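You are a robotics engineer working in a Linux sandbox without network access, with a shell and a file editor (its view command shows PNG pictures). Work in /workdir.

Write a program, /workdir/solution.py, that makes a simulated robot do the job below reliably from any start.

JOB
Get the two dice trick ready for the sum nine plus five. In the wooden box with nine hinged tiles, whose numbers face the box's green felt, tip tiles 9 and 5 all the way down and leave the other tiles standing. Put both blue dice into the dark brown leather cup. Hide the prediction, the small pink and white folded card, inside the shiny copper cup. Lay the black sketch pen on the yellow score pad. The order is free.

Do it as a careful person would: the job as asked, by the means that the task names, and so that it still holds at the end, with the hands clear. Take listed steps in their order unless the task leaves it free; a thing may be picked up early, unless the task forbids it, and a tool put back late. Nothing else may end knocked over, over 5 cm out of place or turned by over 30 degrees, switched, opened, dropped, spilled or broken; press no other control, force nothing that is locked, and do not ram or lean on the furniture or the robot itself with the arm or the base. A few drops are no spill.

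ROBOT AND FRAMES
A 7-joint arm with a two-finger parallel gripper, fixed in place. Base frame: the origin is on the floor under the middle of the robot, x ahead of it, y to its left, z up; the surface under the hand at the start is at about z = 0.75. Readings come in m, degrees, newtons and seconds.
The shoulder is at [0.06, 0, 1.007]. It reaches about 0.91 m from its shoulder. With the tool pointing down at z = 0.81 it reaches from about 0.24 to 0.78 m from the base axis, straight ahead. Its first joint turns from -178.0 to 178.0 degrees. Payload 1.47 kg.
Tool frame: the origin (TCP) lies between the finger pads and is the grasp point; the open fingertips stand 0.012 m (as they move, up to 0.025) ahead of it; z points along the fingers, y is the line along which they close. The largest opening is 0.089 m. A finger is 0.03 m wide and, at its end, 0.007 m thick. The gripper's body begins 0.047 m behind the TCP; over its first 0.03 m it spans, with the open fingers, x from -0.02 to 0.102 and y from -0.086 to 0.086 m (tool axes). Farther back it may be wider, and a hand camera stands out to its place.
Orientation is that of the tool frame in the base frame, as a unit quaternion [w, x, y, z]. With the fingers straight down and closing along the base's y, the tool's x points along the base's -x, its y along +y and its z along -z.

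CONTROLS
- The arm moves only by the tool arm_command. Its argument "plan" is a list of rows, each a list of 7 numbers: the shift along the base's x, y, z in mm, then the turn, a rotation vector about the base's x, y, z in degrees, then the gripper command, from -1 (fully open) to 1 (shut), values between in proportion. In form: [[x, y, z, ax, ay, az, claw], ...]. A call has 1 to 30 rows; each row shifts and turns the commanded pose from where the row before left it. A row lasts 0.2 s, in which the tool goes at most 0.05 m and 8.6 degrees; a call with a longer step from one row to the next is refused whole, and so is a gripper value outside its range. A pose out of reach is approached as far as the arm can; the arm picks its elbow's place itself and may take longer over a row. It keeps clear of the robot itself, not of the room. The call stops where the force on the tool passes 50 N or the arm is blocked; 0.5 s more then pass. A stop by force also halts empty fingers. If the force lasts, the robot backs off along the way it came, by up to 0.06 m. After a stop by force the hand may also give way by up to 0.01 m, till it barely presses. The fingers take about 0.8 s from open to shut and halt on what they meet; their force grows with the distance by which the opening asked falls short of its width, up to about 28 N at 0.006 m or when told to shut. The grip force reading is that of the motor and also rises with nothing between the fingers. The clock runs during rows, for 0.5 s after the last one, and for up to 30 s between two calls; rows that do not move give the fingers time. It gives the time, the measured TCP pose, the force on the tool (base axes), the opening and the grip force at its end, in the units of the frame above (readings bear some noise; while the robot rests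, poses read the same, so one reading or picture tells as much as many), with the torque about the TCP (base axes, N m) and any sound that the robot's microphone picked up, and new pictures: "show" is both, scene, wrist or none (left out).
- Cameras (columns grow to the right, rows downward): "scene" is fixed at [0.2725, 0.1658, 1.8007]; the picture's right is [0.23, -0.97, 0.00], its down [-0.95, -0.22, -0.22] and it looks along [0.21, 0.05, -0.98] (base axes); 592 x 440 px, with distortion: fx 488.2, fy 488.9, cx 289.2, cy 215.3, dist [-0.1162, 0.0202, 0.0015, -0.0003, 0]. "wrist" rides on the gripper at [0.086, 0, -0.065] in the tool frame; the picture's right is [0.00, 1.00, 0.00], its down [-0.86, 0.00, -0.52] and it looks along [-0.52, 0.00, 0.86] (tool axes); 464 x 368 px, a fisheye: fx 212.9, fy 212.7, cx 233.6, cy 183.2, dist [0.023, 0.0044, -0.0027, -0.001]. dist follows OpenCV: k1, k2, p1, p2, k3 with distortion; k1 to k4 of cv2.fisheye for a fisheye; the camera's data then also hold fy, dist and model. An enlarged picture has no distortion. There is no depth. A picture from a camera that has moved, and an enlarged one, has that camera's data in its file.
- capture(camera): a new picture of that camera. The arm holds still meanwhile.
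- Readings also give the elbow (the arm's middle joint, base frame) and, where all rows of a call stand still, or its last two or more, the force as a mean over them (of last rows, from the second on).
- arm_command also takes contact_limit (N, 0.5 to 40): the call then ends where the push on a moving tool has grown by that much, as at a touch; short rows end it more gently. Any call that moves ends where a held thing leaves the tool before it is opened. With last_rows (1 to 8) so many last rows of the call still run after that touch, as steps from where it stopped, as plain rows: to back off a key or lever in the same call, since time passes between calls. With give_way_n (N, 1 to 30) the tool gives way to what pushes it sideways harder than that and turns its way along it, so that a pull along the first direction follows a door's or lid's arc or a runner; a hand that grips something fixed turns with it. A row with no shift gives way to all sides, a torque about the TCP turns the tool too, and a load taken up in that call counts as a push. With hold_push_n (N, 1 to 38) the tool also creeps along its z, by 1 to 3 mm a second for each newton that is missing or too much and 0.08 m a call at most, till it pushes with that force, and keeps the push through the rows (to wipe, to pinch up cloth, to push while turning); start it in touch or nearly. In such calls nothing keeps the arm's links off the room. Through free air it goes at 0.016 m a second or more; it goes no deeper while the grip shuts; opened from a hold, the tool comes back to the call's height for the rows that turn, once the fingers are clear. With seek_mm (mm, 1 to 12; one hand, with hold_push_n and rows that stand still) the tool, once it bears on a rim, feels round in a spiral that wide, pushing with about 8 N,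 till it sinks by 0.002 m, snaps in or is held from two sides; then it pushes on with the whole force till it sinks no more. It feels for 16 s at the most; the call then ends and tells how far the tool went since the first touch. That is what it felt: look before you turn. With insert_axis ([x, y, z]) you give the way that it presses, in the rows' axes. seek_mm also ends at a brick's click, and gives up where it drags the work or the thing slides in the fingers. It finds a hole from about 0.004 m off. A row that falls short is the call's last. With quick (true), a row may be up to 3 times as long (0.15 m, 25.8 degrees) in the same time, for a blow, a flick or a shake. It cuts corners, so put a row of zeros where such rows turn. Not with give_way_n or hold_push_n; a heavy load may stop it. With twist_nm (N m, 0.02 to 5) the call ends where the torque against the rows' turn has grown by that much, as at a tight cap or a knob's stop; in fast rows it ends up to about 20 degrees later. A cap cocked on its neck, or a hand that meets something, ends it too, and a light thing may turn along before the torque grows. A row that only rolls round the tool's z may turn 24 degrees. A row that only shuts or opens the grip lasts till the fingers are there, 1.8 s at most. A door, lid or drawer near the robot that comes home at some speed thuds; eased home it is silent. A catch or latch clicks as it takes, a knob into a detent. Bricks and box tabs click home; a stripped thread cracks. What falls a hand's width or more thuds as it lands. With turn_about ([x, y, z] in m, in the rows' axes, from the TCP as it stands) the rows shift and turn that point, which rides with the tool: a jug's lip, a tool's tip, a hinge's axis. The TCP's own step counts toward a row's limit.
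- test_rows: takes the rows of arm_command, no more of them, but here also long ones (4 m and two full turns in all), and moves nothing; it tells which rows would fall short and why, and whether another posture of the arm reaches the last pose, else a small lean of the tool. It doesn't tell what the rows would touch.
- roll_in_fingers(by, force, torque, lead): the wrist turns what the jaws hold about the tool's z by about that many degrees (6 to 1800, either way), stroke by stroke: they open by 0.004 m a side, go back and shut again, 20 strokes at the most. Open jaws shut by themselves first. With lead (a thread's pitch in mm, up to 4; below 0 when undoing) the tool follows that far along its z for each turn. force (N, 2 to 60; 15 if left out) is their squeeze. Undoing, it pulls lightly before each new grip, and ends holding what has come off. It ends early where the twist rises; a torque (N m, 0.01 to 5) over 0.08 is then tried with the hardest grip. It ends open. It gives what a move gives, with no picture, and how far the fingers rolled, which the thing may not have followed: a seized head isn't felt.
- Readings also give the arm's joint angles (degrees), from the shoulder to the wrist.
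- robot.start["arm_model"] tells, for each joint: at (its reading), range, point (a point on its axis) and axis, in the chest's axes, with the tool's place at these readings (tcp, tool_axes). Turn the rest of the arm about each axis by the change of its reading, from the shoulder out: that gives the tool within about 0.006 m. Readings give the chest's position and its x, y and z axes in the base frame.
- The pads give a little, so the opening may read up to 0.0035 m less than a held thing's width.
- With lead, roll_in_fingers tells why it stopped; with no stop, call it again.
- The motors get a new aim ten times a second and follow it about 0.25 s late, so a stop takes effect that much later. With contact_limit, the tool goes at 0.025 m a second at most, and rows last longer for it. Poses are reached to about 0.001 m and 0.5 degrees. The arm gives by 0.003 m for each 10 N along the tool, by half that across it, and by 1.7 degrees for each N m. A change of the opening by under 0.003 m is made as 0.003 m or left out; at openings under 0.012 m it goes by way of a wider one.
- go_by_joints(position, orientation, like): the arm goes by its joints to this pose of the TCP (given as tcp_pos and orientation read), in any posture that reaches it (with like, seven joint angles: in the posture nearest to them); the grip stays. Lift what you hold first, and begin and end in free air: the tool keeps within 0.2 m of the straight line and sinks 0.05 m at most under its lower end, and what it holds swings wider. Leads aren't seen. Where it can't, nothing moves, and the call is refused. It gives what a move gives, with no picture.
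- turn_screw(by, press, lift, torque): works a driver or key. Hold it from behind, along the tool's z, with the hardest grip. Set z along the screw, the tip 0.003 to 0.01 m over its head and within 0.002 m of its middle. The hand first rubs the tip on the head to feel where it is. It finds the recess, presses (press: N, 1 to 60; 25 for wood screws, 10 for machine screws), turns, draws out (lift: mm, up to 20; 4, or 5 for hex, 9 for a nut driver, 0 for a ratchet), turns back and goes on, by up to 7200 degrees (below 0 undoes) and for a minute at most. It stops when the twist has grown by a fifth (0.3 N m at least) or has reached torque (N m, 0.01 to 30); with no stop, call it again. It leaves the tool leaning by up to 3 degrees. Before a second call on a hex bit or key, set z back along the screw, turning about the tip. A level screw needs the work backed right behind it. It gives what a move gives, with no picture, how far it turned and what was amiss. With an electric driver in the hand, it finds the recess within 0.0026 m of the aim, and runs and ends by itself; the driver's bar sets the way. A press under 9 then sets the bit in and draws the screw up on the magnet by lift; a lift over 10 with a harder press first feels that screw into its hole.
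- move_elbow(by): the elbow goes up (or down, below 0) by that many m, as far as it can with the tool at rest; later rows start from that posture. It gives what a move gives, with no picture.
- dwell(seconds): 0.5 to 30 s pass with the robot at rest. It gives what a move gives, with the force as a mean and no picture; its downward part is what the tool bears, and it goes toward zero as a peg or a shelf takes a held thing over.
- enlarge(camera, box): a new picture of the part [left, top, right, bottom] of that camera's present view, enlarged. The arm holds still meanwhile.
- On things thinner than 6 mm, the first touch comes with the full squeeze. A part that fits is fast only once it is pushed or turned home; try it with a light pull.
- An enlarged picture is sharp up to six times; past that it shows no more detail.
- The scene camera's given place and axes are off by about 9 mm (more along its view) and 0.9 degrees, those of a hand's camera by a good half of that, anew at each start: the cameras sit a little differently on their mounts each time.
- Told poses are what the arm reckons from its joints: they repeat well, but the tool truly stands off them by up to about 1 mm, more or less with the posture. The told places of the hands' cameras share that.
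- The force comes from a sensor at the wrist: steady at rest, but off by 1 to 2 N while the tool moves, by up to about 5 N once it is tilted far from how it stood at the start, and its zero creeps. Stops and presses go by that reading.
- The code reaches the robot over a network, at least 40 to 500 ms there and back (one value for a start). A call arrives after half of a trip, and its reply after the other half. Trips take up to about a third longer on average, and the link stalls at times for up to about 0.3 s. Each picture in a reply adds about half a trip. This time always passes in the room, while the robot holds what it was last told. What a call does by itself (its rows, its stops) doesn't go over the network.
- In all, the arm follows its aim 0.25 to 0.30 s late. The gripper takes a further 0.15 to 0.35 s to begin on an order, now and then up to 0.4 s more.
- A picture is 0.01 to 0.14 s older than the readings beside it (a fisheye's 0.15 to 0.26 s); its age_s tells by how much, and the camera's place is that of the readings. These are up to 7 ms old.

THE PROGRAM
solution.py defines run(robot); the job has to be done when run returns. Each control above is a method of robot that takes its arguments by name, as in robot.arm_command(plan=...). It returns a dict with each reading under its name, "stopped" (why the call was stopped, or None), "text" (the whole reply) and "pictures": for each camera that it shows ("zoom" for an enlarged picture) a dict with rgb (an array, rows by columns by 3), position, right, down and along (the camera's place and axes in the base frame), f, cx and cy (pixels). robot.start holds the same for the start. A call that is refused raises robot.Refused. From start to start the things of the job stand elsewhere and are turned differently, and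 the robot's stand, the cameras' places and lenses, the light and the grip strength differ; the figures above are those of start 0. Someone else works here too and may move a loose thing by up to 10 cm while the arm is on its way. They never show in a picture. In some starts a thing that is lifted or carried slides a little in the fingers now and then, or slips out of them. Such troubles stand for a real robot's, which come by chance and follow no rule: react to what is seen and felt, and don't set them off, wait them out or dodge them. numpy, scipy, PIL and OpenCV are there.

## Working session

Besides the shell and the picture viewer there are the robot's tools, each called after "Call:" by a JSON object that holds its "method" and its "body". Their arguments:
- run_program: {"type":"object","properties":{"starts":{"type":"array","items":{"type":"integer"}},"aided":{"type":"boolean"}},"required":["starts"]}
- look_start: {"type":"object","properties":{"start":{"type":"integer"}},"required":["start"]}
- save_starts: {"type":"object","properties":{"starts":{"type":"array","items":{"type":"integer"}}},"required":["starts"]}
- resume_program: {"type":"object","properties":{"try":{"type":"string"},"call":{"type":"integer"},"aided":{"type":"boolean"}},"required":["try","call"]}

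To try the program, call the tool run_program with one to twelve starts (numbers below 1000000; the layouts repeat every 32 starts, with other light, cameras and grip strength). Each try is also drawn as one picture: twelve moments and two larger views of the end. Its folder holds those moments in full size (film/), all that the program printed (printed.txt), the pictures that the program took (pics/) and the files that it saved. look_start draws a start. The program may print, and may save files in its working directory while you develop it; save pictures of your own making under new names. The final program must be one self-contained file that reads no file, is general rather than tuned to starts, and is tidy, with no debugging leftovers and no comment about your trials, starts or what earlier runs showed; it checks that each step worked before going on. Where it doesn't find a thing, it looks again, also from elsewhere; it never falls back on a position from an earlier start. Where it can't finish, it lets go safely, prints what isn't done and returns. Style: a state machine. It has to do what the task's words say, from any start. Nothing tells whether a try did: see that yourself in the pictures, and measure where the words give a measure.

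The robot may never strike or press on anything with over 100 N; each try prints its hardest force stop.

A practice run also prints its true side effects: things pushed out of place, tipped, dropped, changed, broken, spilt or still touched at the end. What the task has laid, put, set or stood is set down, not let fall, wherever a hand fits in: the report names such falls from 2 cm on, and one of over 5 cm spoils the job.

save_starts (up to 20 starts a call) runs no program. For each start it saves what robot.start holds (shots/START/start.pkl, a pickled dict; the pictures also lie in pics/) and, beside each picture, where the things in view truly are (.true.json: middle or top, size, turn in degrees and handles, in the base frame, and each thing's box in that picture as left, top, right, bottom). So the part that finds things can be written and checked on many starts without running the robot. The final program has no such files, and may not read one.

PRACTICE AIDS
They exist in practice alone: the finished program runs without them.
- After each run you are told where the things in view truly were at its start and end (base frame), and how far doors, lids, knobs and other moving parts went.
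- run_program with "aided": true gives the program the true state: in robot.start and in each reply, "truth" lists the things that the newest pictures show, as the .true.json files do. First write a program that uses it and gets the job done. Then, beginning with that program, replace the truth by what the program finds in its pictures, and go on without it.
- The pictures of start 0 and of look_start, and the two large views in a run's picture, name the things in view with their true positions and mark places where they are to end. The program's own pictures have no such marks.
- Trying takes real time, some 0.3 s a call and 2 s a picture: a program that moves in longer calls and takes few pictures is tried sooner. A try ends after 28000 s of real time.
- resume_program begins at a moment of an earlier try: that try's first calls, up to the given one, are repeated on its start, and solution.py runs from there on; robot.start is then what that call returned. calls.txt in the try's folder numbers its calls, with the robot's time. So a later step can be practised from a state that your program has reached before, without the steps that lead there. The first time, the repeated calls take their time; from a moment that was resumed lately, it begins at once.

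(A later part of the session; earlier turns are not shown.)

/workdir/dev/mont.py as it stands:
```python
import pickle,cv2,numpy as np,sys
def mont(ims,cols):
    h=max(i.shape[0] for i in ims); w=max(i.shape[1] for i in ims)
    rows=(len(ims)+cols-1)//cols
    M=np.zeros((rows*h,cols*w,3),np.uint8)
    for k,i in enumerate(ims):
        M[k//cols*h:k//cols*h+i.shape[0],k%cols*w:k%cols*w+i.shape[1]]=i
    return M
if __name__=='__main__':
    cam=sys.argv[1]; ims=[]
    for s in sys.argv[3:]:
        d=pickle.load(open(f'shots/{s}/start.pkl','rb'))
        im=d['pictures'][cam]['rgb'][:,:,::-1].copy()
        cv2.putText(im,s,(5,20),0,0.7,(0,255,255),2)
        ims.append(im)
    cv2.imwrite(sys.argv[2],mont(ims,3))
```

```bash
cd /workdir && cat src/a_base.py src/b_view.py
```

```text
"""Set up the two dice trick for nine plus five.

A state machine surveys the table with the wrist camera, calibrates that camera on the
table's grain, and then works through the dice, the card, the pen and the tiles. Each
thing is measured again just before it is touched, and each result is checked by sight.
Lengths are in metres and angles in degrees, in the robot's base frame.
"""
import itertools
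from dataclasses import dataclass, replace
from functools import cached_property

import cv2
import numpy as np
from scipy.optimize import least_squares
from scipy.spatial import ConvexHull
from scipy.spatial.transform import Rotation

TABLE = 0.75
UP = np.array([0.0, 0.0, 1.0])

# The robot.
SHOULDER = np.array([0.06, 0.0, 1.007])
WRIST_BEHIND, WRIST_ASIDE = 0.247, 0.076
ARM_SPAN = (0.215, 0.638)
FULL_OPENING = 0.089
CAMERA_IN_TOOL = np.array([0.086, 0.0, -0.065])
TRAVEL_HEIGHT = TABLE + 0.15

# The things. Heights count from the table; the box's x points from the tiles to the felt.
DIE_EDGE = 0.018
PEN_HALF, PEN_RADIUS, PEN_CAP = 0.070, 0.0045, 0.035
PAD_HALF, PAD_HEIGHT, PAD_BINDING = (0.074, 0.0525), 0.008, 0.022
CARD_HALF, CARD_FOLDS = (0.022, 0.0145), (62.0, 52.0, 72.0)
CUP_RADIUS = 0.0385
CUP_HEIGHT = {"leather cup": 0.088, "copper cup": 0.081}
BOX_HALF, BOX_HEIGHT, BOX_WALL = (0.105, 0.145), 0.036, 0.008
FELT_HEIGHT, FELT_BACK = 0.007, -0.0555
TILE_PITCH, TILE_LENGTH, TILE_HINGE = 0.0295, 0.048, np.array([-0.060, 0.0, 0.019])
TILE_UP, TILE_DOWN = -20.0, 98.0
WANTED_TILES = (9, 5)


# ---------------------------------------------------------------- geometry

def wrap(angle, period=360.0):
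    return (angle + period / 2) % period - period / 2


def heading(angle):
    return np.array([np.cos(np.radians(angle)), np.sin(np.radians(angle)), 0.0])


def angle_of(vector):
    return float(np.degrees(np.arctan2(vector[1], vector[0])))


def bearing(point):
    return angle_of(np.asarray(point)[:2] - SHOULDER[:2])


def turn(axis, angle):
    return Rotation.from_rotvec(np.radians(angle) * np.asarray(axis, float)).as_matrix()


def at_height(point, z):
    return np.array([point[0], point[1], z])


def apart(a, b):
    return float(np.hypot(a[0] - b[0], a[1] - b[1]))


def corners(xs, ys, zs):
    return np.array(list(itertools.product(xs, ys, zs)), float)


def tool_axes(yaw, lean=0.0, toward=None):
    """Fingers down with the camera on the side `yaw`, then swung out toward a heading."""
    upright = np.column_stack([heading(yaw), heading(yaw - 90), -UP])
    return turn(heading((yaw if toward is None else toward) - 90), lean) @ upright


def wrist_roll(position, axes):
    """About the angle that the last joint needs for this pose."""
    return wrap(bearing(position) - angle_of(axes[:, 1]) - 90)


def reachable(position, axes):
    along = axes[:, 2]
    flange = position - WRIST_BEHIND * along - SHOULDER
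    aside = flange - (flange @ along) * along
    span = np.linalg.norm(flange - WRIST_ASIDE * aside / np.linalg.norm(aside))
    return ARM_SPAN[0] < span < ARM_SPAN[1] and abs(wrist_roll(position, axes)) < 140


def fingertip(opening):
    """How far the fingertips stand ahead of the TCP; the fingers swing on a linkage."""
    return np.sqrt(0.055 ** 2 - (opening / 2 - 0.009) ** 2) - 0.030


def hand_blocks(opening):
    """One half of the hand as blocks ((x0, x1), (y0, y1), (z0, z1)) in the tool frame."""
    tip, pad, finger = fingertip(opening), opening / 2, (-0.015, 0.015)
    return [(finger, (pad, pad + 0.007), (tip - 0.014, tip)),
            (finger, (pad, pad + 0.013), (tip - 0.042, tip - 0.014)),
            (finger, (pad, pad + 0.021), (tip - 0.050, tip - 0.042)),
            (finger, (pad, pad + 0.034), (tip - 0.065, tip - 0.050)),
            (finger, (0.0, 0.06 + 0.3 * opening), (-0.09, -0.040)),
            ((-0.025, 0.025), (0.0, 0.06), (-0.077, -0.047)),
            ((-0.04, 0.04), (0.0, 0.06), (-0.13, -0.077)),
            ((0.07, 0.103), (0.0, 0.017), (-0.09, -0.047)),
            ((0.04, 0.09), (0.0, 0.008), (-0.13, -0.09))]


def hand_points(opening):
    """Points on the hand's surface, in the tool frame."""
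    points = []
    for block in hand_blocks(opening):
        step = 0.005 if block[2][1] > -0.04 else 0.011
        grid = corners(*(np.linspace(a, b, int(np.ceil((b - a) / step)) + 1) for a, b in block))
        low, high = np.transpose(block)
        points.append(grid[(np.isclose(grid, low) | np.isclose(grid, high)).any(axis=1)])
    half = np.vstack(points)
    return np.vstack([half, half * [1, -1, 1]])


@dataclass
class Pose:
    """Where a thing stands: the middle of its foot, its heading, and the side it lies on."""
    foot: np.ndarray
    yaw: float = 0.0
    lie: int = 0

    def nudged(self, step):
        return replace(self, foot=self.place([step[0], step[1], 0.0]), yaw=self.yaw + step[2])

    def place(self, local):
        return np.asarray(local, float) @ turn(UP, self.yaw).T + self.foot

    def local(self, points):
        return (np.asarray(points, float) - self.foot) @ turn(UP, self.yaw)


@dataclass
class Solid:
    """An upright block with rounded corners that the hand has to keep clear of."""
    pose: Pose
    half: tuple
    height: float
    radius: float = 0.0

    def clearance(self, points):
        local = self.pose.local(points)
        over = np.abs(local[:, :2]) - self.half
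        beside = np.hypot(*np.maximum(over, 0).T) + np.minimum(over.max(axis=1), 0) - self.radius
        return float(np.maximum(beside, local[:, 2] - self.height).min())


# ---------------------------------------------------------------- pictures

class View:
    """A picture with the geometry of its camera. `mount` corrects a hand camera's told pose."""

    def __init__(self, picture, tool=np.eye(3), mount=np.zeros(6), tcp=None, opening=None):
        self.picture, self.tool, self.tcp, self.opening = picture, tool, tcp, opening
        self.rgb = np.ascontiguousarray(picture["rgb"])
        self.focal = np.array([picture["f"], picture.get("fy", picture["f"])], float)
        self.centre = np.array([picture["cx"], picture["cy"]], float) - 0.5
        self.fisheye = picture.get("model") == "fisheye"
        self.dist = np.array(picture.get("dist", np.zeros(5)), float)
        self.remount(mount)

    def remount(self, mount):
        told = np.column_stack([self.picture[name] for name in ("right", "down", "along")])
        self.axes = Rotation.from_rotvec(self.tool @ mount[3:]).as_matrix() @ told
        self.position = np.asarray(self.picture["position"]) + self.tool @ mount[:3]

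    def project(self, points):
        x, y, z = np.moveaxis((np.asarray(points) - self.position) @ self.axes, -1, 0)
        if self.fisheye:
            off = np.hypot(x, y) + 1e-12
            theta = np.minimum(np.arctan2(off, z), 1.4)
            scale = theta * np.polyval([*self.dist[::-1], 1], theta ** 2) / off
            u, v = x * scale, y * scale
        else:
            k1, k2, p1, p2, k3 = self.dist
            x, y = x / np.maximum(z, 1e-3), y / np.maximum(z, 1e-3)
            r2 = np.minimum(x * x + y * y, 1.5)
            scale = 1 + r2 * (k1 + r2 * (k2 + r2 * k3))
            u = x * scale + 2 * p1 * x * y + p2 * (r2 + 2 * x * x)
            v = y * scale + 2 * p2 * x * y + p1 * (r2 + 2 * y * y)
        return np.stack([u, v], axis=-1) * self.focal + self.centre

    def on_plane(self, pixels, z):
        """Where the rays through these pixels meet the level plane at height z."""
        flat = ((np.asarray(pixels, float) - self.centre) / self.focal).reshape(-1, 1, 2)
        if self.fisheye:
            flat = cv2.fisheye.undistortPoints(flat, np.eye(3), self.dist)
        else:
            flat = cv2.undistortPoints(flat, np.eye(3), self.dist)
        rays = np.column_stack([flat.reshape(-1, 2), np.ones(len(flat))]) @ self.axes.T
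        points = self.position + rays * ((z - self.position[2]) / np.minimum(rays[:, 2:], -1e-3))
        return points.reshape(np.shape(pixels)[:-1] + (3,))

    def outline(self, shapes):
        """A mask of convex bodies, each given by its corners."""
        mask = np.zeros(self.rgb.shape[:2], np.uint8)
        for points in shapes:
            pixels = np.clip(self.project(points), -2000, 2000)
            cv2.fillConvexPoly(mask, cv2.convexHull(np.round(16 * pixels).astype(np.int32)), 1, shift=4)
        return mask

    @cached_property
    def colours(self):
        return Colours(self.rgb)

    @cached_property
    def free(self):
        """The pixels that show the room, and neither the hand nor the fisheye's black border."""
        mask = np.ones(self.rgb.shape[:2], bool)
        if self.tcp is not None:
            blocks = [corners(*(np.linspace(a - 0.004, b + 0.004, 4) for a, b in block))
                      for block in hand_blocks(self.opening)[:7]]
            mask &= self.outline([(block * [1, side, 1]) @ self.tool.T + self.tcp
                                  for block in blocks for side in (1, -1)]) == 0
        if self.fisheye:
            rows, columns = np.indices(mask.shape)
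            mask &= np.hypot(columns - self.centre[0], rows - self.centre[1]) < 1.05 * self.focal[0]
        return mask

    def sample(self, image, points):
        """The values of a picture-sized array at a two-dimensional array of points."""
        pixels = self.project(points).astype(np.float32)
        return cv2.remap(image.astype(np.float32), pixels[..., 0], pixels[..., 1], cv2.INTER_LINEAR)

    def shows(self, points):
        return self.sample(self.free, np.reshape(points, (1, -1, 3)))[0] > 0.99


def level_grid(centre, half, step, z):
    """A square of points at height z; rows run along x and columns along y."""
    ticks = np.arange(-half, half + step / 2, step)
    x, y = np.meshgrid(centre[0] + ticks, centre[1] + ticks, indexing="ij")
    return np.dstack([x, y, np.full(x.shape, z)])


def blur(image, sigma):
    return cv2.GaussianBlur(image.astype(np.float32), (0, 0), sigma)


def shrink(mask, radius):
    kernel = cv2.getStructuringElement(cv2.MORPH_ELLIPSE, (2 * radius + 1,) * 2)
    return cv2.erode(mask.astype(np.uint8), kernel) > 0


def grow(mask, radius):
    return ~shrink(~mask, radius)


# ---------------------------------------------------------------- calibration

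def table_grain(view, grid):
    """The table top's mottling seen from straight above, and where it is plain table."""
    flat = view.sample(blur(view.rgb, 0.8), grid) + 4
    red, green, blue = np.moveaxis(flat, 2, 0)
    steep = np.linalg.norm(grid - view.position, axis=2) < 1.8 * (view.position[2] - TABLE)
    plain = (view.sample(view.free, grid) > 0.99) & steep & (red > 1.12 * green)
    plain = shrink(plain & (green - blue < 0.3 * (red - blue) + 3), 3)
    weight = plain.astype(np.float32)
    tone = np.log(red / (green + blue)) * weight
    grain = blur(tone, 1.2) / (blur(weight, 1.2) + 1e-3) - blur(tone, 8) / (blur(weight, 8) + 1e-3)
    return grain * weight, plain


def grain_matches(first, second, grid, reach, size=15):
    """Pairs of grid points at which two flattened pictures show the same patch of table."""
    (grain_a, plain_a), (grain_b, plain_b) = first, second
    both = cv2.blur((plain_a & plain_b).astype(np.float32), (2 * size + 1,) * 2) > 0.97
    step, edge, pairs = grid[1, 0, 0] - grid[0, 0, 0], size + reach, []
    for i, j in itertools.product(range(edge, len(grid) - edge, 10), repeat=2):
        if not both[i, j]:
            continue
        score = cv2.matchTemplate(grain_b[i - edge:i + edge + 1, j - edge:j + edge + 1],
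                                  grain_a[i - size:i + size + 1, j - size:j + size + 1], cv2.TM_CCOEFF_NORMED)
        r, c = np.unravel_index(score.argmax(), score.shape)
        if score[r, c] > 0.6 and 0 < min(r, c) and max(r, c) < 2 * reach:
            fine = [(a - b) / (2 * (a + b - 2 * m) - 1e-9) for a, m, b in (score[r - 1:r + 2, c], score[r, c - 1:c + 2])]
            pairs.append((grid[i, j], grid[i, j] + step * np.array([r - reach + fine[0], c - reach + fine[1], 0])))
    return np.array(pairs)


def calibrate(views, centre):
    """The hand camera's shift and turn on its mount that make all views of the table agree."""
    grid = level_grid(centre, 0.5, 0.002, TABLE)
    spread = np.array([0.005] * 3 + [0.01] * 3)
    mount = np.zeros(6)
    for reach in (14, 4):
        grains = [table_grain(view, grid) for view in views]
        links = []
        for a, b in itertools.combinations(range(len(views)), 2):
            pairs = grain_matches(grains[a], grains[b], grid, reach)
            if len(pairs):
                pairs = pairs[::1 + len(pairs) // 60]
                links.append((views[a], views[a].project(pairs[:, 0]), views[b], views[b].project(pairs[:, 1])))

        def misfit(scaled):
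            for view in views:
                view.remount(scaled * spread)
            gaps = [(a.on_plane(pa, TABLE) - b.on_plane(pb, TABLE))[:, :2].ravel() for a, pa, b, pb in links]
            return np.concatenate([*gaps, 0.001 * scaled]) / 0.001

        fit = least_squares(misfit, mount / spread, loss="soft_l1")
        mount, gaps = fit.x * spread, np.abs(misfit(fit.x))
    return mount, len(gaps) // 2, 0.001 * float(np.median(gaps))
```

```bash
cd /workdir && cat src/b2_sight.py
```

```text
# ---------------------------------------------------------------- finding things

def ramp(value, low, high):
    return np.clip((value - low) / (high - low), 0, 1)


class Colours:
    """How much each pixel looks like each material, from 0 to 1."""

    def __init__(self, rgb):
        self.tone = np.log(blur(rgb, 0.7) + 4)
        red, green, blue = np.moveaxis(self.tone, 2, 0)
        warm, cool = red - green, blue - green
        reddish = (warm > 0.17) & (cool > -0.25)
        level = np.median(green[reddish] if reddish.mean() > 0.02 else green)
        self.light, self.glow = green - level, red - level
        self.blue = ramp(cool - warm, 0.2, 0.45) * ramp(cool, 0.1, 0.25)
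        self.felt = ramp(-warm, 0.1, 0.35) * ramp(-cool, 0.0, 0.15)
        self.yellow = ramp(-cool - 2 * np.abs(warm), 0.05, 0.2) * ramp(self.light, 0.6, 0.9)
        self.wood = ramp(-cool, 0.16, 0.26) * ramp(self.light - warm, -0.2, 0.0) * (1 - self.felt)
        self.copper = ramp(warm, 0.45, 0.7) * ramp(-cool, 0.25, 0.5)
        self.hollow = ramp(-self.glow, 0.1, 0.6) * ramp(warm, 0.15, 0.35) * ramp(cool, -0.35, -0.2)
        coloured = np.maximum.reduce([self.blue, self.felt, ramp(-cool, 0.2, 0.32)])
        grey = ramp(-warm, -0.16, -0.06) * ramp(-cool, -0.16, -0.08) * ramp(self.light, -0.3, 0.2)
        self.white = ramp(self.light - warm, 0.4, 0.8) * (1 - coloured)
        self.pale = np.maximum(grey, ramp(self.light - warm, 0.25, 0.55)) * (1 - coloured)
        self.table = ramp(warm, 0.1, 0.2) * ramp(cool + 0.5 * warm, -0.15, -0.05) * (1 - self.pale)


@dataclass
class Blob:
    """A patch of one material, measured by the smallest rectangle round it."""
    pose: Pose
    length: float
    width: float
    area: float


class Plan:
    """Maps of materials on a level grid, blended from the views that see each point best."""

    def __init__(self, views, centre, half, height, step=0.002, slant=55.0):
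        self.views, self.step = views, step
        self.grid = level_grid(centre, half, step, TABLE + height)
        self.pixels, self.trust = [], []
        for view in views:
            steep = (view.position[2] - TABLE - height) / np.linalg.norm(self.grid - view.position, axis=2)
            pixels = view.project(self.grid).astype(np.float32)
            free = cv2.remap(view.free.astype(np.float32), pixels, None, cv2.INTER_LINEAR) > 0.99
            self.pixels.append(pixels)
            self.trust.append((free * (steep > np.cos(np.radians(slant))) * steep ** 10).astype(np.float32))
        self.weight = sum(self.trust)
        self.seen = self.weight > 0

    def map(self, material):
        total = sum(trust * cv2.remap(getattr(view.colours, material), pixels, None, cv2.INTER_LINEAR)
                    for view, pixels, trust in zip(self.views, self.pixels, self.trust))
        return total / (self.weight + 1e-9)

    def cells(self, points):
        """Columns and rows of points."""
        return ((np.asarray(points) - self.grid[0, 0])[..., 1::-1] / self.step).astype(np.float32)

    def points(self, contour):
        contour = contour.reshape(-1, 2)
        return self.grid[contour[:, 1], contour[:, 0]]

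    def inside(self, polygon):
        mask = np.zeros(self.seen.shape, np.uint8)
        return cv2.fillConvexPoly(mask, np.round(self.cells(polygon)).astype(np.int32), 1) > 0

    def blobs(self, mask, bridge=0.0, pare=0.0):
        """Patches of a mask, the largest first, after closing gaps and paring off thin parts."""
        bridge, pare = round(bridge / self.step), round(pare / self.step)
        mask = grow(shrink(shrink(grow(mask, bridge), bridge), pare), pare)
        found = []
        for contour in cv2.findContours(mask.astype(np.uint8), cv2.RETR_EXTERNAL, cv2.CHAIN_APPROX_SIMPLE)[0]:
            (x, y), (a, b), yaw = cv2.minAreaRect(self.points(contour)[:, :2].astype(np.float32))
            found.append(Blob(Pose(np.array([x, y, TABLE]), yaw if a > b else yaw + 90),
                              max(a, b) + self.step, min(a, b) + self.step, cv2.contourArea(contour) * self.step ** 2))
        return sorted(found, key=lambda blob: -blob.area)

    def mean(self, image, points):
        return float(cv2.remap(image, self.cells(points)[None], None, cv2.INTER_LINEAR).mean())


def patch(xs, ys, z=0.0, step=0.002):
    """Points that fill a level rectangle."""
    return corners(*(np.linspace(a, b, int(np.ceil((b - a) / step)) + 1) for a, b in (xs, ys)), [z])


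def climb(score, pose, shift, swing, rounds=4):
    """Improve a pose by ever smaller steps; gives the score and the pose."""
    best = score(pose)
    for _ in range(rounds):
        steps = [sign * step for step in np.diag([shift, shift, swing]) for sign in (1, -1)]
        for _ in range(12):
            value, trial = max(((score(p), p) for p in map(pose.nudged, steps)), key=lambda pair: pair[0])
            if value <= best:
                break
            best, pose = value, trial
        shift, swing = shift / 2, swing / 2
    return best, pose


def table_outline(plan):
    """The convex outline of the dark red table top."""
    mask = grow(shrink(plan.map("table") > 0.6, 3), 3)
    contours = cv2.findContours(mask.astype(np.uint8), cv2.RETR_EXTERNAL, cv2.CHAIN_APPROX_SIMPLE)[0]
    return plan.points(cv2.convexHull(max(contours, key=cv2.contourArea)))


def spot_dice(plan, table):
    return [blob.pose for blob in plan.blobs((plan.map("blue") > 0.4) & grow(plan.inside(table), 5), bridge=0.003)
            if blob.width > 0.011 and blob.length < 0.05 and blob.area > 1.2e-4]


def pen_score(plan):
    """Rates a pen's pose by its white cap and its black barrel against what lies beside them."""
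    white, glow = plan.map("white"), plan.map("glow")
    cap = patch((PEN_HALF - PEN_CAP + 0.002, PEN_HALF - 0.002), (-0.003, 0.003))
    barrel = patch((0.007 - PEN_HALF, PEN_HALF - PEN_CAP - 0.003), (-0.002, 0.002))
    beside = np.array([0.0, 0.011, 0.0])

    def score(pose):
        cap_contrast = plan.mean(white, pose.place(cap)) - plan.mean(white, pose.place([*(cap + beside), *(cap - beside)]))
        flanks = min(plan.mean(glow, pose.place(barrel + side * beside)) for side in (1, -1))
        barrel_contrast = flanks - plan.mean(glow, pose.place(barrel))
        return float(np.sqrt(max(cap_contrast, 0.0) * max(barrel_contrast, 0.0)))
    return score


def spot_pen(plan, table):
    score, found = pen_score(plan), []
    for blob in plan.blobs((plan.map("white") > 0.4) & grow(plan.inside(table), 5), pare=0.002):
        if 0.018 < blob.length < 0.065 and blob.width < 0.024:
            guesses = [Pose(blob.pose.foot - (PEN_HALF - PEN_CAP / 2) * heading(yaw), yaw) for yaw in range(0, 360, 4)]
            found.append(climb(score, max(guesses, key=score), 0.002, 2.0))
    return [pose for value, pose in sorted(found, key=lambda pair: -pair[0]) if value > 0.25]


def spot_card(plan, table):
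    mask = (plan.map("pale") > 0.5) & shrink(plan.inside(table), 2)
    white = plan.map("white")
    found = [blob for blob in plan.blobs(mask, bridge=0.002, pare=0.002)
             if 0.028 < blob.length < 0.075 and 0.017 < blob.width < 0.058 and blob.area > 4.5e-4]
    middle = patch((-0.01, 0.01), (-0.006, 0.006))
    return [blob.pose for blob in sorted(found, key=lambda blob: abs(np.log(blob.area / 1.4e-3))
                                         - plan.mean(white, blob.pose.place(middle)))]


def spot_pad(plan, table):
    """The pad's x points to its red binding."""
    found, glow = [], plan.map("glow")
    sheet = PAD_HALF[0] - PAD_BINDING / 2
    binding = patch((sheet + 0.006, sheet + PAD_BINDING - 0.006), (-0.04, 0.04))
    for blob in plan.blobs((plan.map("yellow") > 0.5) & plan.inside(table), bridge=0.008, pare=0.008):
        if 0.11 < blob.length < 0.145 and 0.09 < blob.width < 0.122:
            ends = [replace(blob.pose, yaw=blob.pose.yaw + flip) for flip in (0, 180)]
            end = max(ends, key=lambda pose: plan.mean(glow - plan.map("table") * 0 - 0.5 * plan.map("light"), pose.place(binding)))
            found.append(end.nudged([PAD_BINDING / 2, 0, 0]))
    return found


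def spot_box(plan, table):
    """The box is the long felt tray; the tiles stand on the side with the broad band of wood."""
    found, wood = [], plan.map("wood")
    front = BOX_HALF[0] - BOX_WALL
    band = patch((-BOX_HALF[0] + 0.01, FELT_BACK - 0.01), (-0.12, 0.12), step=0.005)
    for blob in plan.blobs((plan.map("felt") > 0.5) & plan.inside(table), bridge=0.02, pare=0.008):
        if 0.24 < blob.length < 0.3 and 0.105 < blob.width < 0.18:
            sides = [replace(blob.pose, yaw=blob.pose.yaw + side).nudged([-(front + FELT_BACK) / 2, 0, 0]) for side in (90, -90)]
            found.append(max(sides, key=lambda pose: plan.mean(wood, pose.place(band))))
    return found


def spot_cup(plan, table, name):
    """The copper cup shows by its colour, the leather cup by its dark red hollow."""
    copper = plan.map("copper")
    if name == "copper cup":
        mask, least = copper > 0.4, 1.5e-3
    else:
        mask, least = (plan.map("hollow") > 0.5) & (blur(copper, 0.015 / plan.step) < 0.2), 3e-4
    return [blob.pose for blob in plan.blobs(mask & plan.inside(table), bridge=0.004, pare=0.004)
            if blob.area > least and blob.length < 0.17]


def fit_rim(view, near, height, reach=0.03):
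    """The middle of a cup's rim, from the circle on which the edges run round; with its score."""
    step = 0.0005
    plan = Plan([view], near, CUP_RADIUS + reach + 0.003, height, step, slant=70)
    tone = cv2.remap(view.colours.tone, plan.pixels[0], None, cv2.INTER_LINEAR)
    dx, dy = (cv2.Sobel(blur(tone, 1.0), cv2.CV_32F, *order) / 8 for order in ((0, 1), (1, 0)))
    share = shrink(plan.seen, 3) / ((dx * dx + dy * dy).sum(axis=2) + 0.03 ** 2)
    fields = (dx * dx - dy * dy).sum(axis=2) * share, (2 * dx * dy).sum(axis=2) * share
    x, y, _ = np.moveaxis(level_grid([0, 0], CUP_RADIUS + 0.002, step, 0), 2, 0)
    ring = np.clip(1 - np.abs(np.hypot(x, y) - CUP_RADIUS + 0.0012) / 0.0025, 0, 1)
    twice = 2 * np.arctan2(y, x)
    score = sum(cv2.filter2D(field, -1, (ring * wave / ring.sum()).astype(np.float32), borderType=cv2.BORDER_CONSTANT)
                for field, wave in zip(fields, (np.cos(twice), np.sin(twice))))
    best = np.unravel_index(score.argmax(), score.shape)
    return float(score[best]), Pose(at_height(plan.grid[best], TABLE))


def fit_box(view, guess):
    """Fit the three open edges of the felt; the score is their contrast."""
    plan = Plan([view], guess.foot, 0.22, FELT_HEIGHT, 0.001)
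    felt = plan.map("felt")
    front, side = BOX_HALF[0] - BOX_WALL, BOX_HALF[1] - BOX_WALL

    def edges(near, far):
        flank = patch((0.0, front - 0.01), (side + near, side + far))
        return np.vstack([patch((front + near, front + far), (0.01 - side, side - 0.01)), flank, flank * [1, -1, 1]])

    pose = guess
    for width in (0.016, 0.004):
        within, without = edges(-width, 0.0), edges(0.0, width)
        value, pose = climb(lambda p: plan.mean(felt, p.place(within)) - plan.mean(felt, p.place(without)),
                            pose, width / 4, 1.0)
    return value, pose


def tile_point(number, angle, out):
    """A point of a tile's middle line in the box's frame; from the felt, the numbers rise to the right."""
    return TILE_HINGE + [out * np.sin(np.radians(angle)), (number - 5) * TILE_PITCH, out * np.cos(np.radians(angle))]


def tile_states(view, box):
    """A tile that is down hides the felt before its hinge for its whole length."""
    def hidden(number, near, far):
        points = [tile_point(number, TILE_DOWN, out) + [0, across, 0.003]
                  for out in np.linspace(near, far, 4) for across in (-0.005, 0, 0.005)]
        return view.sample(view.colours.felt, box.place(points)[None]).mean() < 0.5

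    return {number: "down" if hidden(number, TILE_LENGTH - 0.008, TILE_LENGTH - 0.003)
            else "leaning" if hidden(number, 0.014, 0.02) else "up" for number in range(1, 10)}


def silhouette_score(evidence, bodies):
    """Rates a pose by the share of its outline that the pictures bear out, less what is left over."""
    totals = [float(np.maximum(image, 0).sum()) for _, image in evidence]

    def score(pose):
        shapes = [pose.place(body) for body in bodies[pose.lie]]
        value = 0.0
        for (view, image), total in zip(evidence, totals):
            value += cv2.sumElems(cv2.multiply(image, view.outline(shapes), dtype=cv2.CV_32F))[0] / max(total, 1.0)
        return value / len(evidence)
    return score


def ball(view, point, radius):
    rows, columns = np.indices(view.rgb.shape[:2])
    middle = view.project(point)
    return np.hypot(columns - middle[0], rows - middle[1]) < view.focal[0] * radius / ((point - view.position) @ view.axes[:, 2])


def die_bodies():
    half, worn = DIE_EDGE / 2, DIE_EDGE / 2 - 0.0015
    signs = corners((-1, 1), (-1, 1), (-1, 1))
    return [[np.vstack([signs * np.roll([half, worn, worn], k) for k in range(3)]) + half * UP]]


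def fit_die(view, guess):
    blue = (view.colours.blue > 0.5).astype(np.uint8)
    cv2.drawContours(blue, cv2.findContours(blue, cv2.RETR_EXTERNAL, cv2.CHAIN_APPROX_SIMPLE)[0], -1, 1, cv2.FILLED)
    blue = np.maximum(blue, view.colours.white > 0.5) * ball(view, guess.foot + DIE_EDGE / 2 * UP, 0.021)
    score = silhouette_score([(view, (2.0 * blue - 1).astype(np.float32))], die_bodies())
    return max((climb(score, replace(guess, yaw=yaw), 0.002, 8.0) for yaw in (0, 30, 60)), key=lambda pair: pair[0])


def card_bodies():
    """For each side that the card can rest on, its flat half and its doubled half, hinge first."""
    half, width = CARD_HALF[0], 2 * CARD_HALF[1]
    hinge = np.array([[-half, 0, 0], [half, 0, 0]])
    flat = np.vstack([hinge, hinge + [0, width, 0]])
    doubled = np.vstack([hinge, [[x, width * np.cos(np.radians(fold)), width * np.sin(np.radians(fold))]
                                 for x, fold in zip((-half, half, half), CARD_FOLDS)]])
    middle = (flat.mean(axis=0) + doubled.mean(axis=0)) / 2
    sides = [-UP]
    for normal in ConvexHull(np.vstack([flat, doubled])).equations[:, :3]:
        if all(normal @ side < 0.9 for side in sides):
            sides.append(normal)
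    lies = []
    for side in sides:
        tumble = Rotation.align_vectors([-UP], [side])[0]
        halves = [tumble.apply(part - middle) for part in (flat, doubled)]
        lies.append([part - UP * np.vstack(halves)[:, 2].min() for part in halves])
    return lies


def fit_card(views, guess, table):
    evidence = []
    for view in views:
        rows, columns = np.indices(view.rgb.shape[:2])
        colours = view.colours
        pale = cv2.morphologyEx(colours.pale, cv2.MORPH_CLOSE, np.ones((5, 5), np.uint8))
        plan = Plan([view], guess.foot, 0.1, 0.0)
        cells = plan.cells(view.on_plane(np.dstack([columns, rows]), TABLE))
        over_table = cv2.remap(shrink(plan.inside(table), 3).astype(np.uint8), cells, None, cv2.INTER_NEAREST)
        backdrop = np.maximum.reduce([colours.table, colours.yellow, colours.felt]) * (1 - pale)
        near = ball(view, guess.foot + 0.01 * UP, 0.042)
        evidence.append((view, (pale * over_table * near - backdrop).astype(np.float32) * view.free))
    bodies = card_bodies()
    score = silhouette_score(evidence, bodies)
    rough = [climb(score, Pose(guess.foot, yaw, lie), 0.004, 12.0, rounds=1)
             for lie in range(len(bodies)) for yaw in range(0, 360, 45)]
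    fits = [climb(score, pose, 0.002, 6.0, rounds=3) for _, pose in sorted(rough, key=lambda pair: -pair[0])[:5]]
    return max(fits, key=lambda pair: pair[0])
```

```bash
cd /workdir && cat src/c_arm.py dev/collect.py dev/log.py dev/off.py dev/t_det.py; ls runs | tail -20
```

```text
# ---------------------------------------------------------------- the arm

class Setback(Exception):
    """A step did not work out; the state machine looks again and retries."""


class Arm:
    """Moves, grips and takes pictures."""

    def __init__(self, robot):
        self.robot = robot
        self.mount = np.zeros(6)
        self.claw = -1.0
        self.note(robot.start)

    def note(self, reply):
        w, x, y, z = reply["orientation"]
        self.position = np.array(reply["tcp_pos"], float)
        self.axes = Rotation.from_quat([x, y, z, w]).as_matrix()
        self.opening = reply["opening"]
        return reply

    def unfold(self, position, axes):
        """Go through free air to a pose, in the elbow-up posture."""
        x, y, z, w = Rotation.from_matrix(axes).as_quat()
        like = [bearing(position), 0.0, 0.0, 90.0, 0.0, 80.0, wrist_roll(position, axes)]
        self.note(self.robot.go_by_joints(position=[float(v) for v in position],
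                                          orientation=[float(v) for v in (w, x, y, z)], like=like))

    def rows_to(self, position, axes, step):
        """Rows along a straight line; the hand turns the way round that its last joint allows."""
        def yaw_and_lean(at, frame):
            yaw = bearing(at) - wrist_roll(at, frame)
            return yaw, Rotation.from_matrix(frame @ tool_axes(yaw).T).as_rotvec()

        yaw0, lean0 = yaw_and_lean(self.position, self.axes)
        yaw1, lean1 = yaw_and_lean(position, axes)
        swing = np.hypot(yaw1 - yaw0, np.degrees(np.linalg.norm(lean1 - lean0)))
        count = max(1, int(np.ceil(max(np.linalg.norm(position - self.position) / step, swing / 7.0))))
        shift = 1000 * (position - self.position) / count
        frames = [Rotation.from_rotvec(lean0 + s * (lean1 - lean0)).as_matrix() @ tool_axes(yaw0 + s * (yaw1 - yaw0))
                  for s in np.linspace(0, 1, count + 1)]
        return [[*shift, *Rotation.from_matrix(b @ a.T).as_rotvec(degrees=True), self.claw]
                for a, b in zip(frames, frames[1:])]

    def command(self, rows, **options):
        """Run rows; gives the reason if the robot stopped early."""
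        for first in range(0, len(rows), 30):
            plan = [[float(v) for v in row] for row in rows[first:first + 30]]
            stopped = self.note(self.robot.arm_command(plan=plan, **options))["stopped"]
            if stopped:
                return stopped
        return None

    def still(self, count=1):
        return [[0, 0, 0, 0, 0, 0, self.claw]] * count

    def move(self, position, axes=None, step=0.04):
        axes = self.axes if axes is None else axes
        stopped = self.command(self.rows_to(position, axes, step) + self.still())
        if stopped:
            raise Setback(stopped)
        if np.linalg.norm(self.position - position) > 0.008:
            raise Setback("the arm fell short of its aim")

    def feel(self, position, limit=3.0, step=0.02):
        """Move slowly; true if something was touched on the way."""
        return bool(self.command(self.rows_to(position, self.axes, step), contact_limit=limit))

    def rise(self, step=0.025):
        """Go straight up to the travel height, drawing in where the arm is stretched."""
        if self.position[2] < TRAVEL_HEIGHT - 0.005:
            top = at_height(self.position, TRAVEL_HEIGHT)
            for _ in range(10):
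                if not reachable(top, self.axes) and apart(top, SHOULDER) > 0.5:
                    top = top - 0.002 * heading(bearing(top))
            self.move(top, step=step)

    def travel(self, position, axes, step=0.04):
        """Go to a pose by way of the travel height."""
        self.rise()
        over = at_height(position, max(position[2], TRAVEL_HEIGHT))
        self.move(over, axes, step)
        if over[2] > position[2] + 0.002:
            self.move(position, axes, 0.02)

    def set_opening(self, opening):
        self.claw = float(np.clip(1 - 2 * opening / FULL_OPENING, -1, 1))
        self.command(self.still())

    def look(self):
        reply = self.robot.capture(camera="wrist")
        return View(reply["pictures"]["wrist"], self.axes, self.mount, self.position, self.opening)

    def zoom(self, view, point, radius):
        """An enlarged picture of a ball round a point that `view` shows."""
        column, row = view.project(point)
        half = max(32.0, view.focal[0] * radius / np.linalg.norm(point - view.position))
        height, width = view.rgb.shape[:2]
        half = min(half, 0.4 * height)
        column, row = np.clip(column, half, width - half), np.clip(row, half, height - half)
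        box = [int(column - half), int(row - half), int(column + half), int(row + half)]
        reply = self.robot.enlarge(camera="wrist", box=box)
        return View(reply["pictures"]["zoom"], self.axes, self.mount, self.position, self.opening)


def look_pose(point, distance=0.17, yaw=None, slant=20.0):
    out = bearing(point)
    for back in np.arange(slant, -50, -5.0):
        for lean in range(0, 60, 5):
            axes = tool_axes(out if yaw is None else yaw, lean, out)
            camera = point + distance*(UP + np.tan(np.radians(back))*heading(out if yaw is None or back<0 else yaw))
            pos = camera - axes @ CAMERA_IN_TOOL
            if reachable(pos, axes) and lean <= 31-back+10: return pos, axes
    raise Setback('no look')
def run(robot):
    rng=np.random.default_rng(int(robot.start['tcp_pos'][0]*1e4))
    a=Arm(robot); View(robot.start['pictures']['scene']); dice=[]
    def tr(n): return TRUTH[n]
    TAG[0]='survey'
    bs=[80,50,20,-10]
    if bearing(a.position)<35: bs=bs[::-1]
    for i,b in enumerate(bs):
        R=tool_axes(b,28); p=at_height(SHOULDER,1.17)+0.56*heading(b)-R@CAMERA_IN_TOOL
        if i==0: a.unfold(p,R); a.command(a.still(2))
        else: a.move(p,R)
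        a.look()
        for t in TRUTH['seen']:
            if t['name']=='blue die' and all(apart(t['centre'],d['centre'])>0.01 for d in dice): dice.append(t)
    TAG[0]='calib'
    for y in (-90,0,90):
        p=at_height(SHOULDER,0.93)+0.48*heading(35)
        a.move(p,tool_axes(35+y)); a.look()
    def visit(tag,P,dist,rad,yaw=None,slant=20,zoom=True):
        TAG[0]=tag
        P=np.array(P)+np.append(rng.normal(0,0.004,2),0)
        p,R=look_pose(P,dist,yaw,slant); a.travel(p,R); v=a.look()
        if zoom: a.zoom(v,P,rad)
    for d in dice: visit('die',d['centre'],0.21,0.04)
    c=tr('folded card'); visit('card',c['centre'],0.22,0.05); visit('card',c['centre'],0.22,0.05,yaw=bearing(c['centre'])+70,slant=30)
    visit('pad',tr('score pad')['centre'],0.26,0.12)
    t=tr('number five tile'); visit('box',np.array(t['pivot'])+0.05*heading(45),0.28,0.18,slant=5)
    visit('copper',at_height(tr('conjuring cup')['centre'],0.831),0.17,0.06,slant=0)
    visit('leather',at_height(tr('dice cup')['centre'],0.838),0.17,0.06,slant=0)
    visit('pen',tr('black sketch pen')['centre'],0.21,0.09)

# ---- development logging (not part of the final program)
import pickle as _pk
LOG=[]; TRUTH={}; TAG=['']
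def _keep(reply):
    t=reply.get('truth')
    if t is not None:
        dice=[x for x in t if x['name']=='blue die']
        for x in t:
            if x['name']!='blue die': TRUTH[x['name']]=x
        TRUTH['seen']=t
_note=Arm.note
def _n(self,reply):
    _keep(reply); self.reply=reply
    if reply.get('stopped'): print('  [stop]',reply['t'],reply['stopped'][:90],reply['tcp_pos'],reply['force'])
    if 'sound' in reply.get('text','') or 'hear' in reply.get('text',''): print('  [sound]',reply['t'],[l for l in reply['text'].split('\n') if 'sound' in l or 'hear' in l])
    return _note(self,reply)
Arm.note=_n
_vi=View.__init__
def _v(self,picture,tool=np.eye(3),mount=np.zeros(6),tcp=None,opening=None):
    _vi(self,picture,tool,mount,tcp,opening)
    import sys
    f=sys._getframe(2); names=[]
    while f is not None and len(names)<3: names.append(f.f_code.co_name); f=f.f_back
    LOG.append(dict(tag=TAG[0],by=names,picture=picture,tool=tool,mount=np.array(mount),tcp=tcp,opening=opening,truth=TRUTH.get('seen')))
View.__init__=_v
_run=run
def run(robot):
    class P:
        def __getattr__(s,n):
            f=getattr(robot,n)
            if n in('capture','enlarge'):
                def g(**k):
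                    r=f(**k); _keep(r); return r
                return g
            return f
    try: _run(P())
    finally: _pk.dump(LOG,open('log.pkl','wb'))
import pickle,glob,sys,time,os
import numpy as np
for f in ('a_base','b_view','b2_sight'):
    if os.path.exists(f'/workdir/src/{f}.py'): exec(compile(open(f'/workdir/src/{f}.py').read(),f,'exec'),globals())
sys.path.insert(0,'/workdir/dev')
from mont import mont
RUNS=sorted(glob.glob('/workdir/runs/007_*')+glob.glob('/workdir/runs/008_*'))
def load(run,calib=True):
    L=pickle.load(open(run+'/log.pkl','rb'))
    m=np.load(run+'/mount.npy') if calib and os.path.exists(run+'/mount.npy') else None
    V=[]
    for e in L:
        v=View(e['picture'],e['tool'],(m if m is not None else e['mount']) if e['tcp'] is not None else np.zeros(6),e['tcp'],e['opening']); v.tag=e['tag']; v.truth=e['truth']; v.by=e['by']; V.append(v)
    return V
def truths(V):
    T={}; dice=[]
    for v in V:
        for t in v.truth or []:
            if t['name'] in('blue die',):
                if all(apart(t['centre'],d['centre'])>0.01 for d in dice): dice.append(t)
            else: T[t['name']]=t
    T['dice']=dice; return T
def save(ims,cols,w=None,out='/workdir/tmp/a.png'):
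    o=[]
    for im in ims:
        im=np.asarray(im)
        if im.dtype==bool: im=im*255
        im=np.clip(im,0,255).astype(np.uint8)
        if im.ndim==2: im=np.dstack([im]*3)
        if w: im=cv2.resize(im,None,fx=w/im.shape[1],fy=w/im.shape[1],interpolation=cv2.INTER_AREA)
        o.append(im[:,:,::-1])
    cv2.imwrite(out,mont(o,cols))
from off import *
def err(p,t,yaw=None,per=360):
    if p is None: return 'MISSING'
    return f"({1000*(p.foot[0]-t[0]):.1f},{1000*(p.foot[1]-t[1]):.1f}"+(f",{wrap(p.yaw-yaw,per):.1f}d)" if yaw is not None else ")")
def first(l): return l[0] if l else None
for r in RUNS:
    V=load(r); T=truths(V); vs=[v for v in V if v.tag in('survey','calib')]; t0=time.process_time()
    c=SHOULDER+0.5*heading(35)
    low=Plan(vs,c,0.7,0.008); high=Plan(vs,c,0.7,0.07); tab=table_outline(Plan(vs,c,0.7,0.0,0.004))
    dice=spot_dice(low,tab); pen=spot_pen(low,tab); card=spot_card(low,tab); pad=spot_pad(low,tab); box=spot_box(low,tab)
    le=spot_cup(high,tab,'leather cup'); co=spot_cup(high,tab,'copper cup')
    tp=T['black sketch pen']; tpen=np.array(tp['centre'])+0.0055*heading(140); tb=np.array(T['number five tile']['pivot'])+0.06*heading(45)
    print(r[-7:],'n',[len(x) for x in(dice,pen,card,pad,box,le,co)],'t %.1f'%(time.process_time()-t0))
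    print('  coarse dice',[err(d,min(T['dice'],key=lambda t:apart(t['centre'],d.foot))['centre']) for d in dice],'pen',err(first(pen),tpen,140),'card',err(first(card),T['folded card']['centre']),
      'pad',err(first(pad),T['score pad']['centre'],T['score pad']['yaw']+90),'box',err(first(box),tb,45),'le',err(first(le),T['dice cup']['centre']),'co',err(first(co),T['conjuring cup']['centre']))
    Z=lambda tag:[v for v in V if v.tag==tag and not v.fisheye]; W=lambda tag:[v for v in V if v.tag==tag and v.fisheye]
    o=[]
    for v,t in zip(Z('die'),T['dice']):
        s,p=fit_die(v,min(dice,key=lambda d:apart(d.foot,t['centre']))); o.append('die %.2f '%s+err(p,t['centre'],t['yaw'],90))
    for tag,n,g,h in(('leather','dice cup',le,0.088),('copper','conjuring cup',co,0.081)):
        s,p=fit_rim(Z(tag)[0],g[0].foot,h); o.append(tag+' %.2f '%s+err(p,T[n]['centre']))
    s,p=fit_box(W('box')[0],box[0]); o.append('box %.2f '%s+err(p,tb,45)+''.join(x[0] for x in tile_states(W('box')[0],p).values()))
    pl=Plan(Z('pen'),pen[0].foot,0.1,PEN_RADIUS,0.0005); s,p=climb(pen_score(pl),pen[0],0.002,2.0); o.append('pen %.2f '%s+err(p,tpen,140))
    pl=Plan(W('pad'),pad[0].foot,0.2,PAD_HEIGHT,0.001); o.append('pad '+err(first(spot_pad(pl,tab)),T['score pad']['centre'],T['score pad']['yaw']+90))
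    t0=time.process_time(); s,p=fit_card(Z('card'),card[0],tab); f=Pose(p.place(card_bodies()[p.lie][0].mean(0)),p.yaw)
    o.append('card %.2f lie %d '%(s,p.lie)+err(f,T['folded card']['centre'],T['folded card']['yaw'])+' t %.1f'%(time.process_time()-t0))
    print('  fine',' '.join(o))
002_start1
004_start6
005_start6
006_start34
006_start37
006_start40
006_start47
007_start47
008_start34
008_start37
008_start40
008_start42
008_start53
008_start54
008_start59
```

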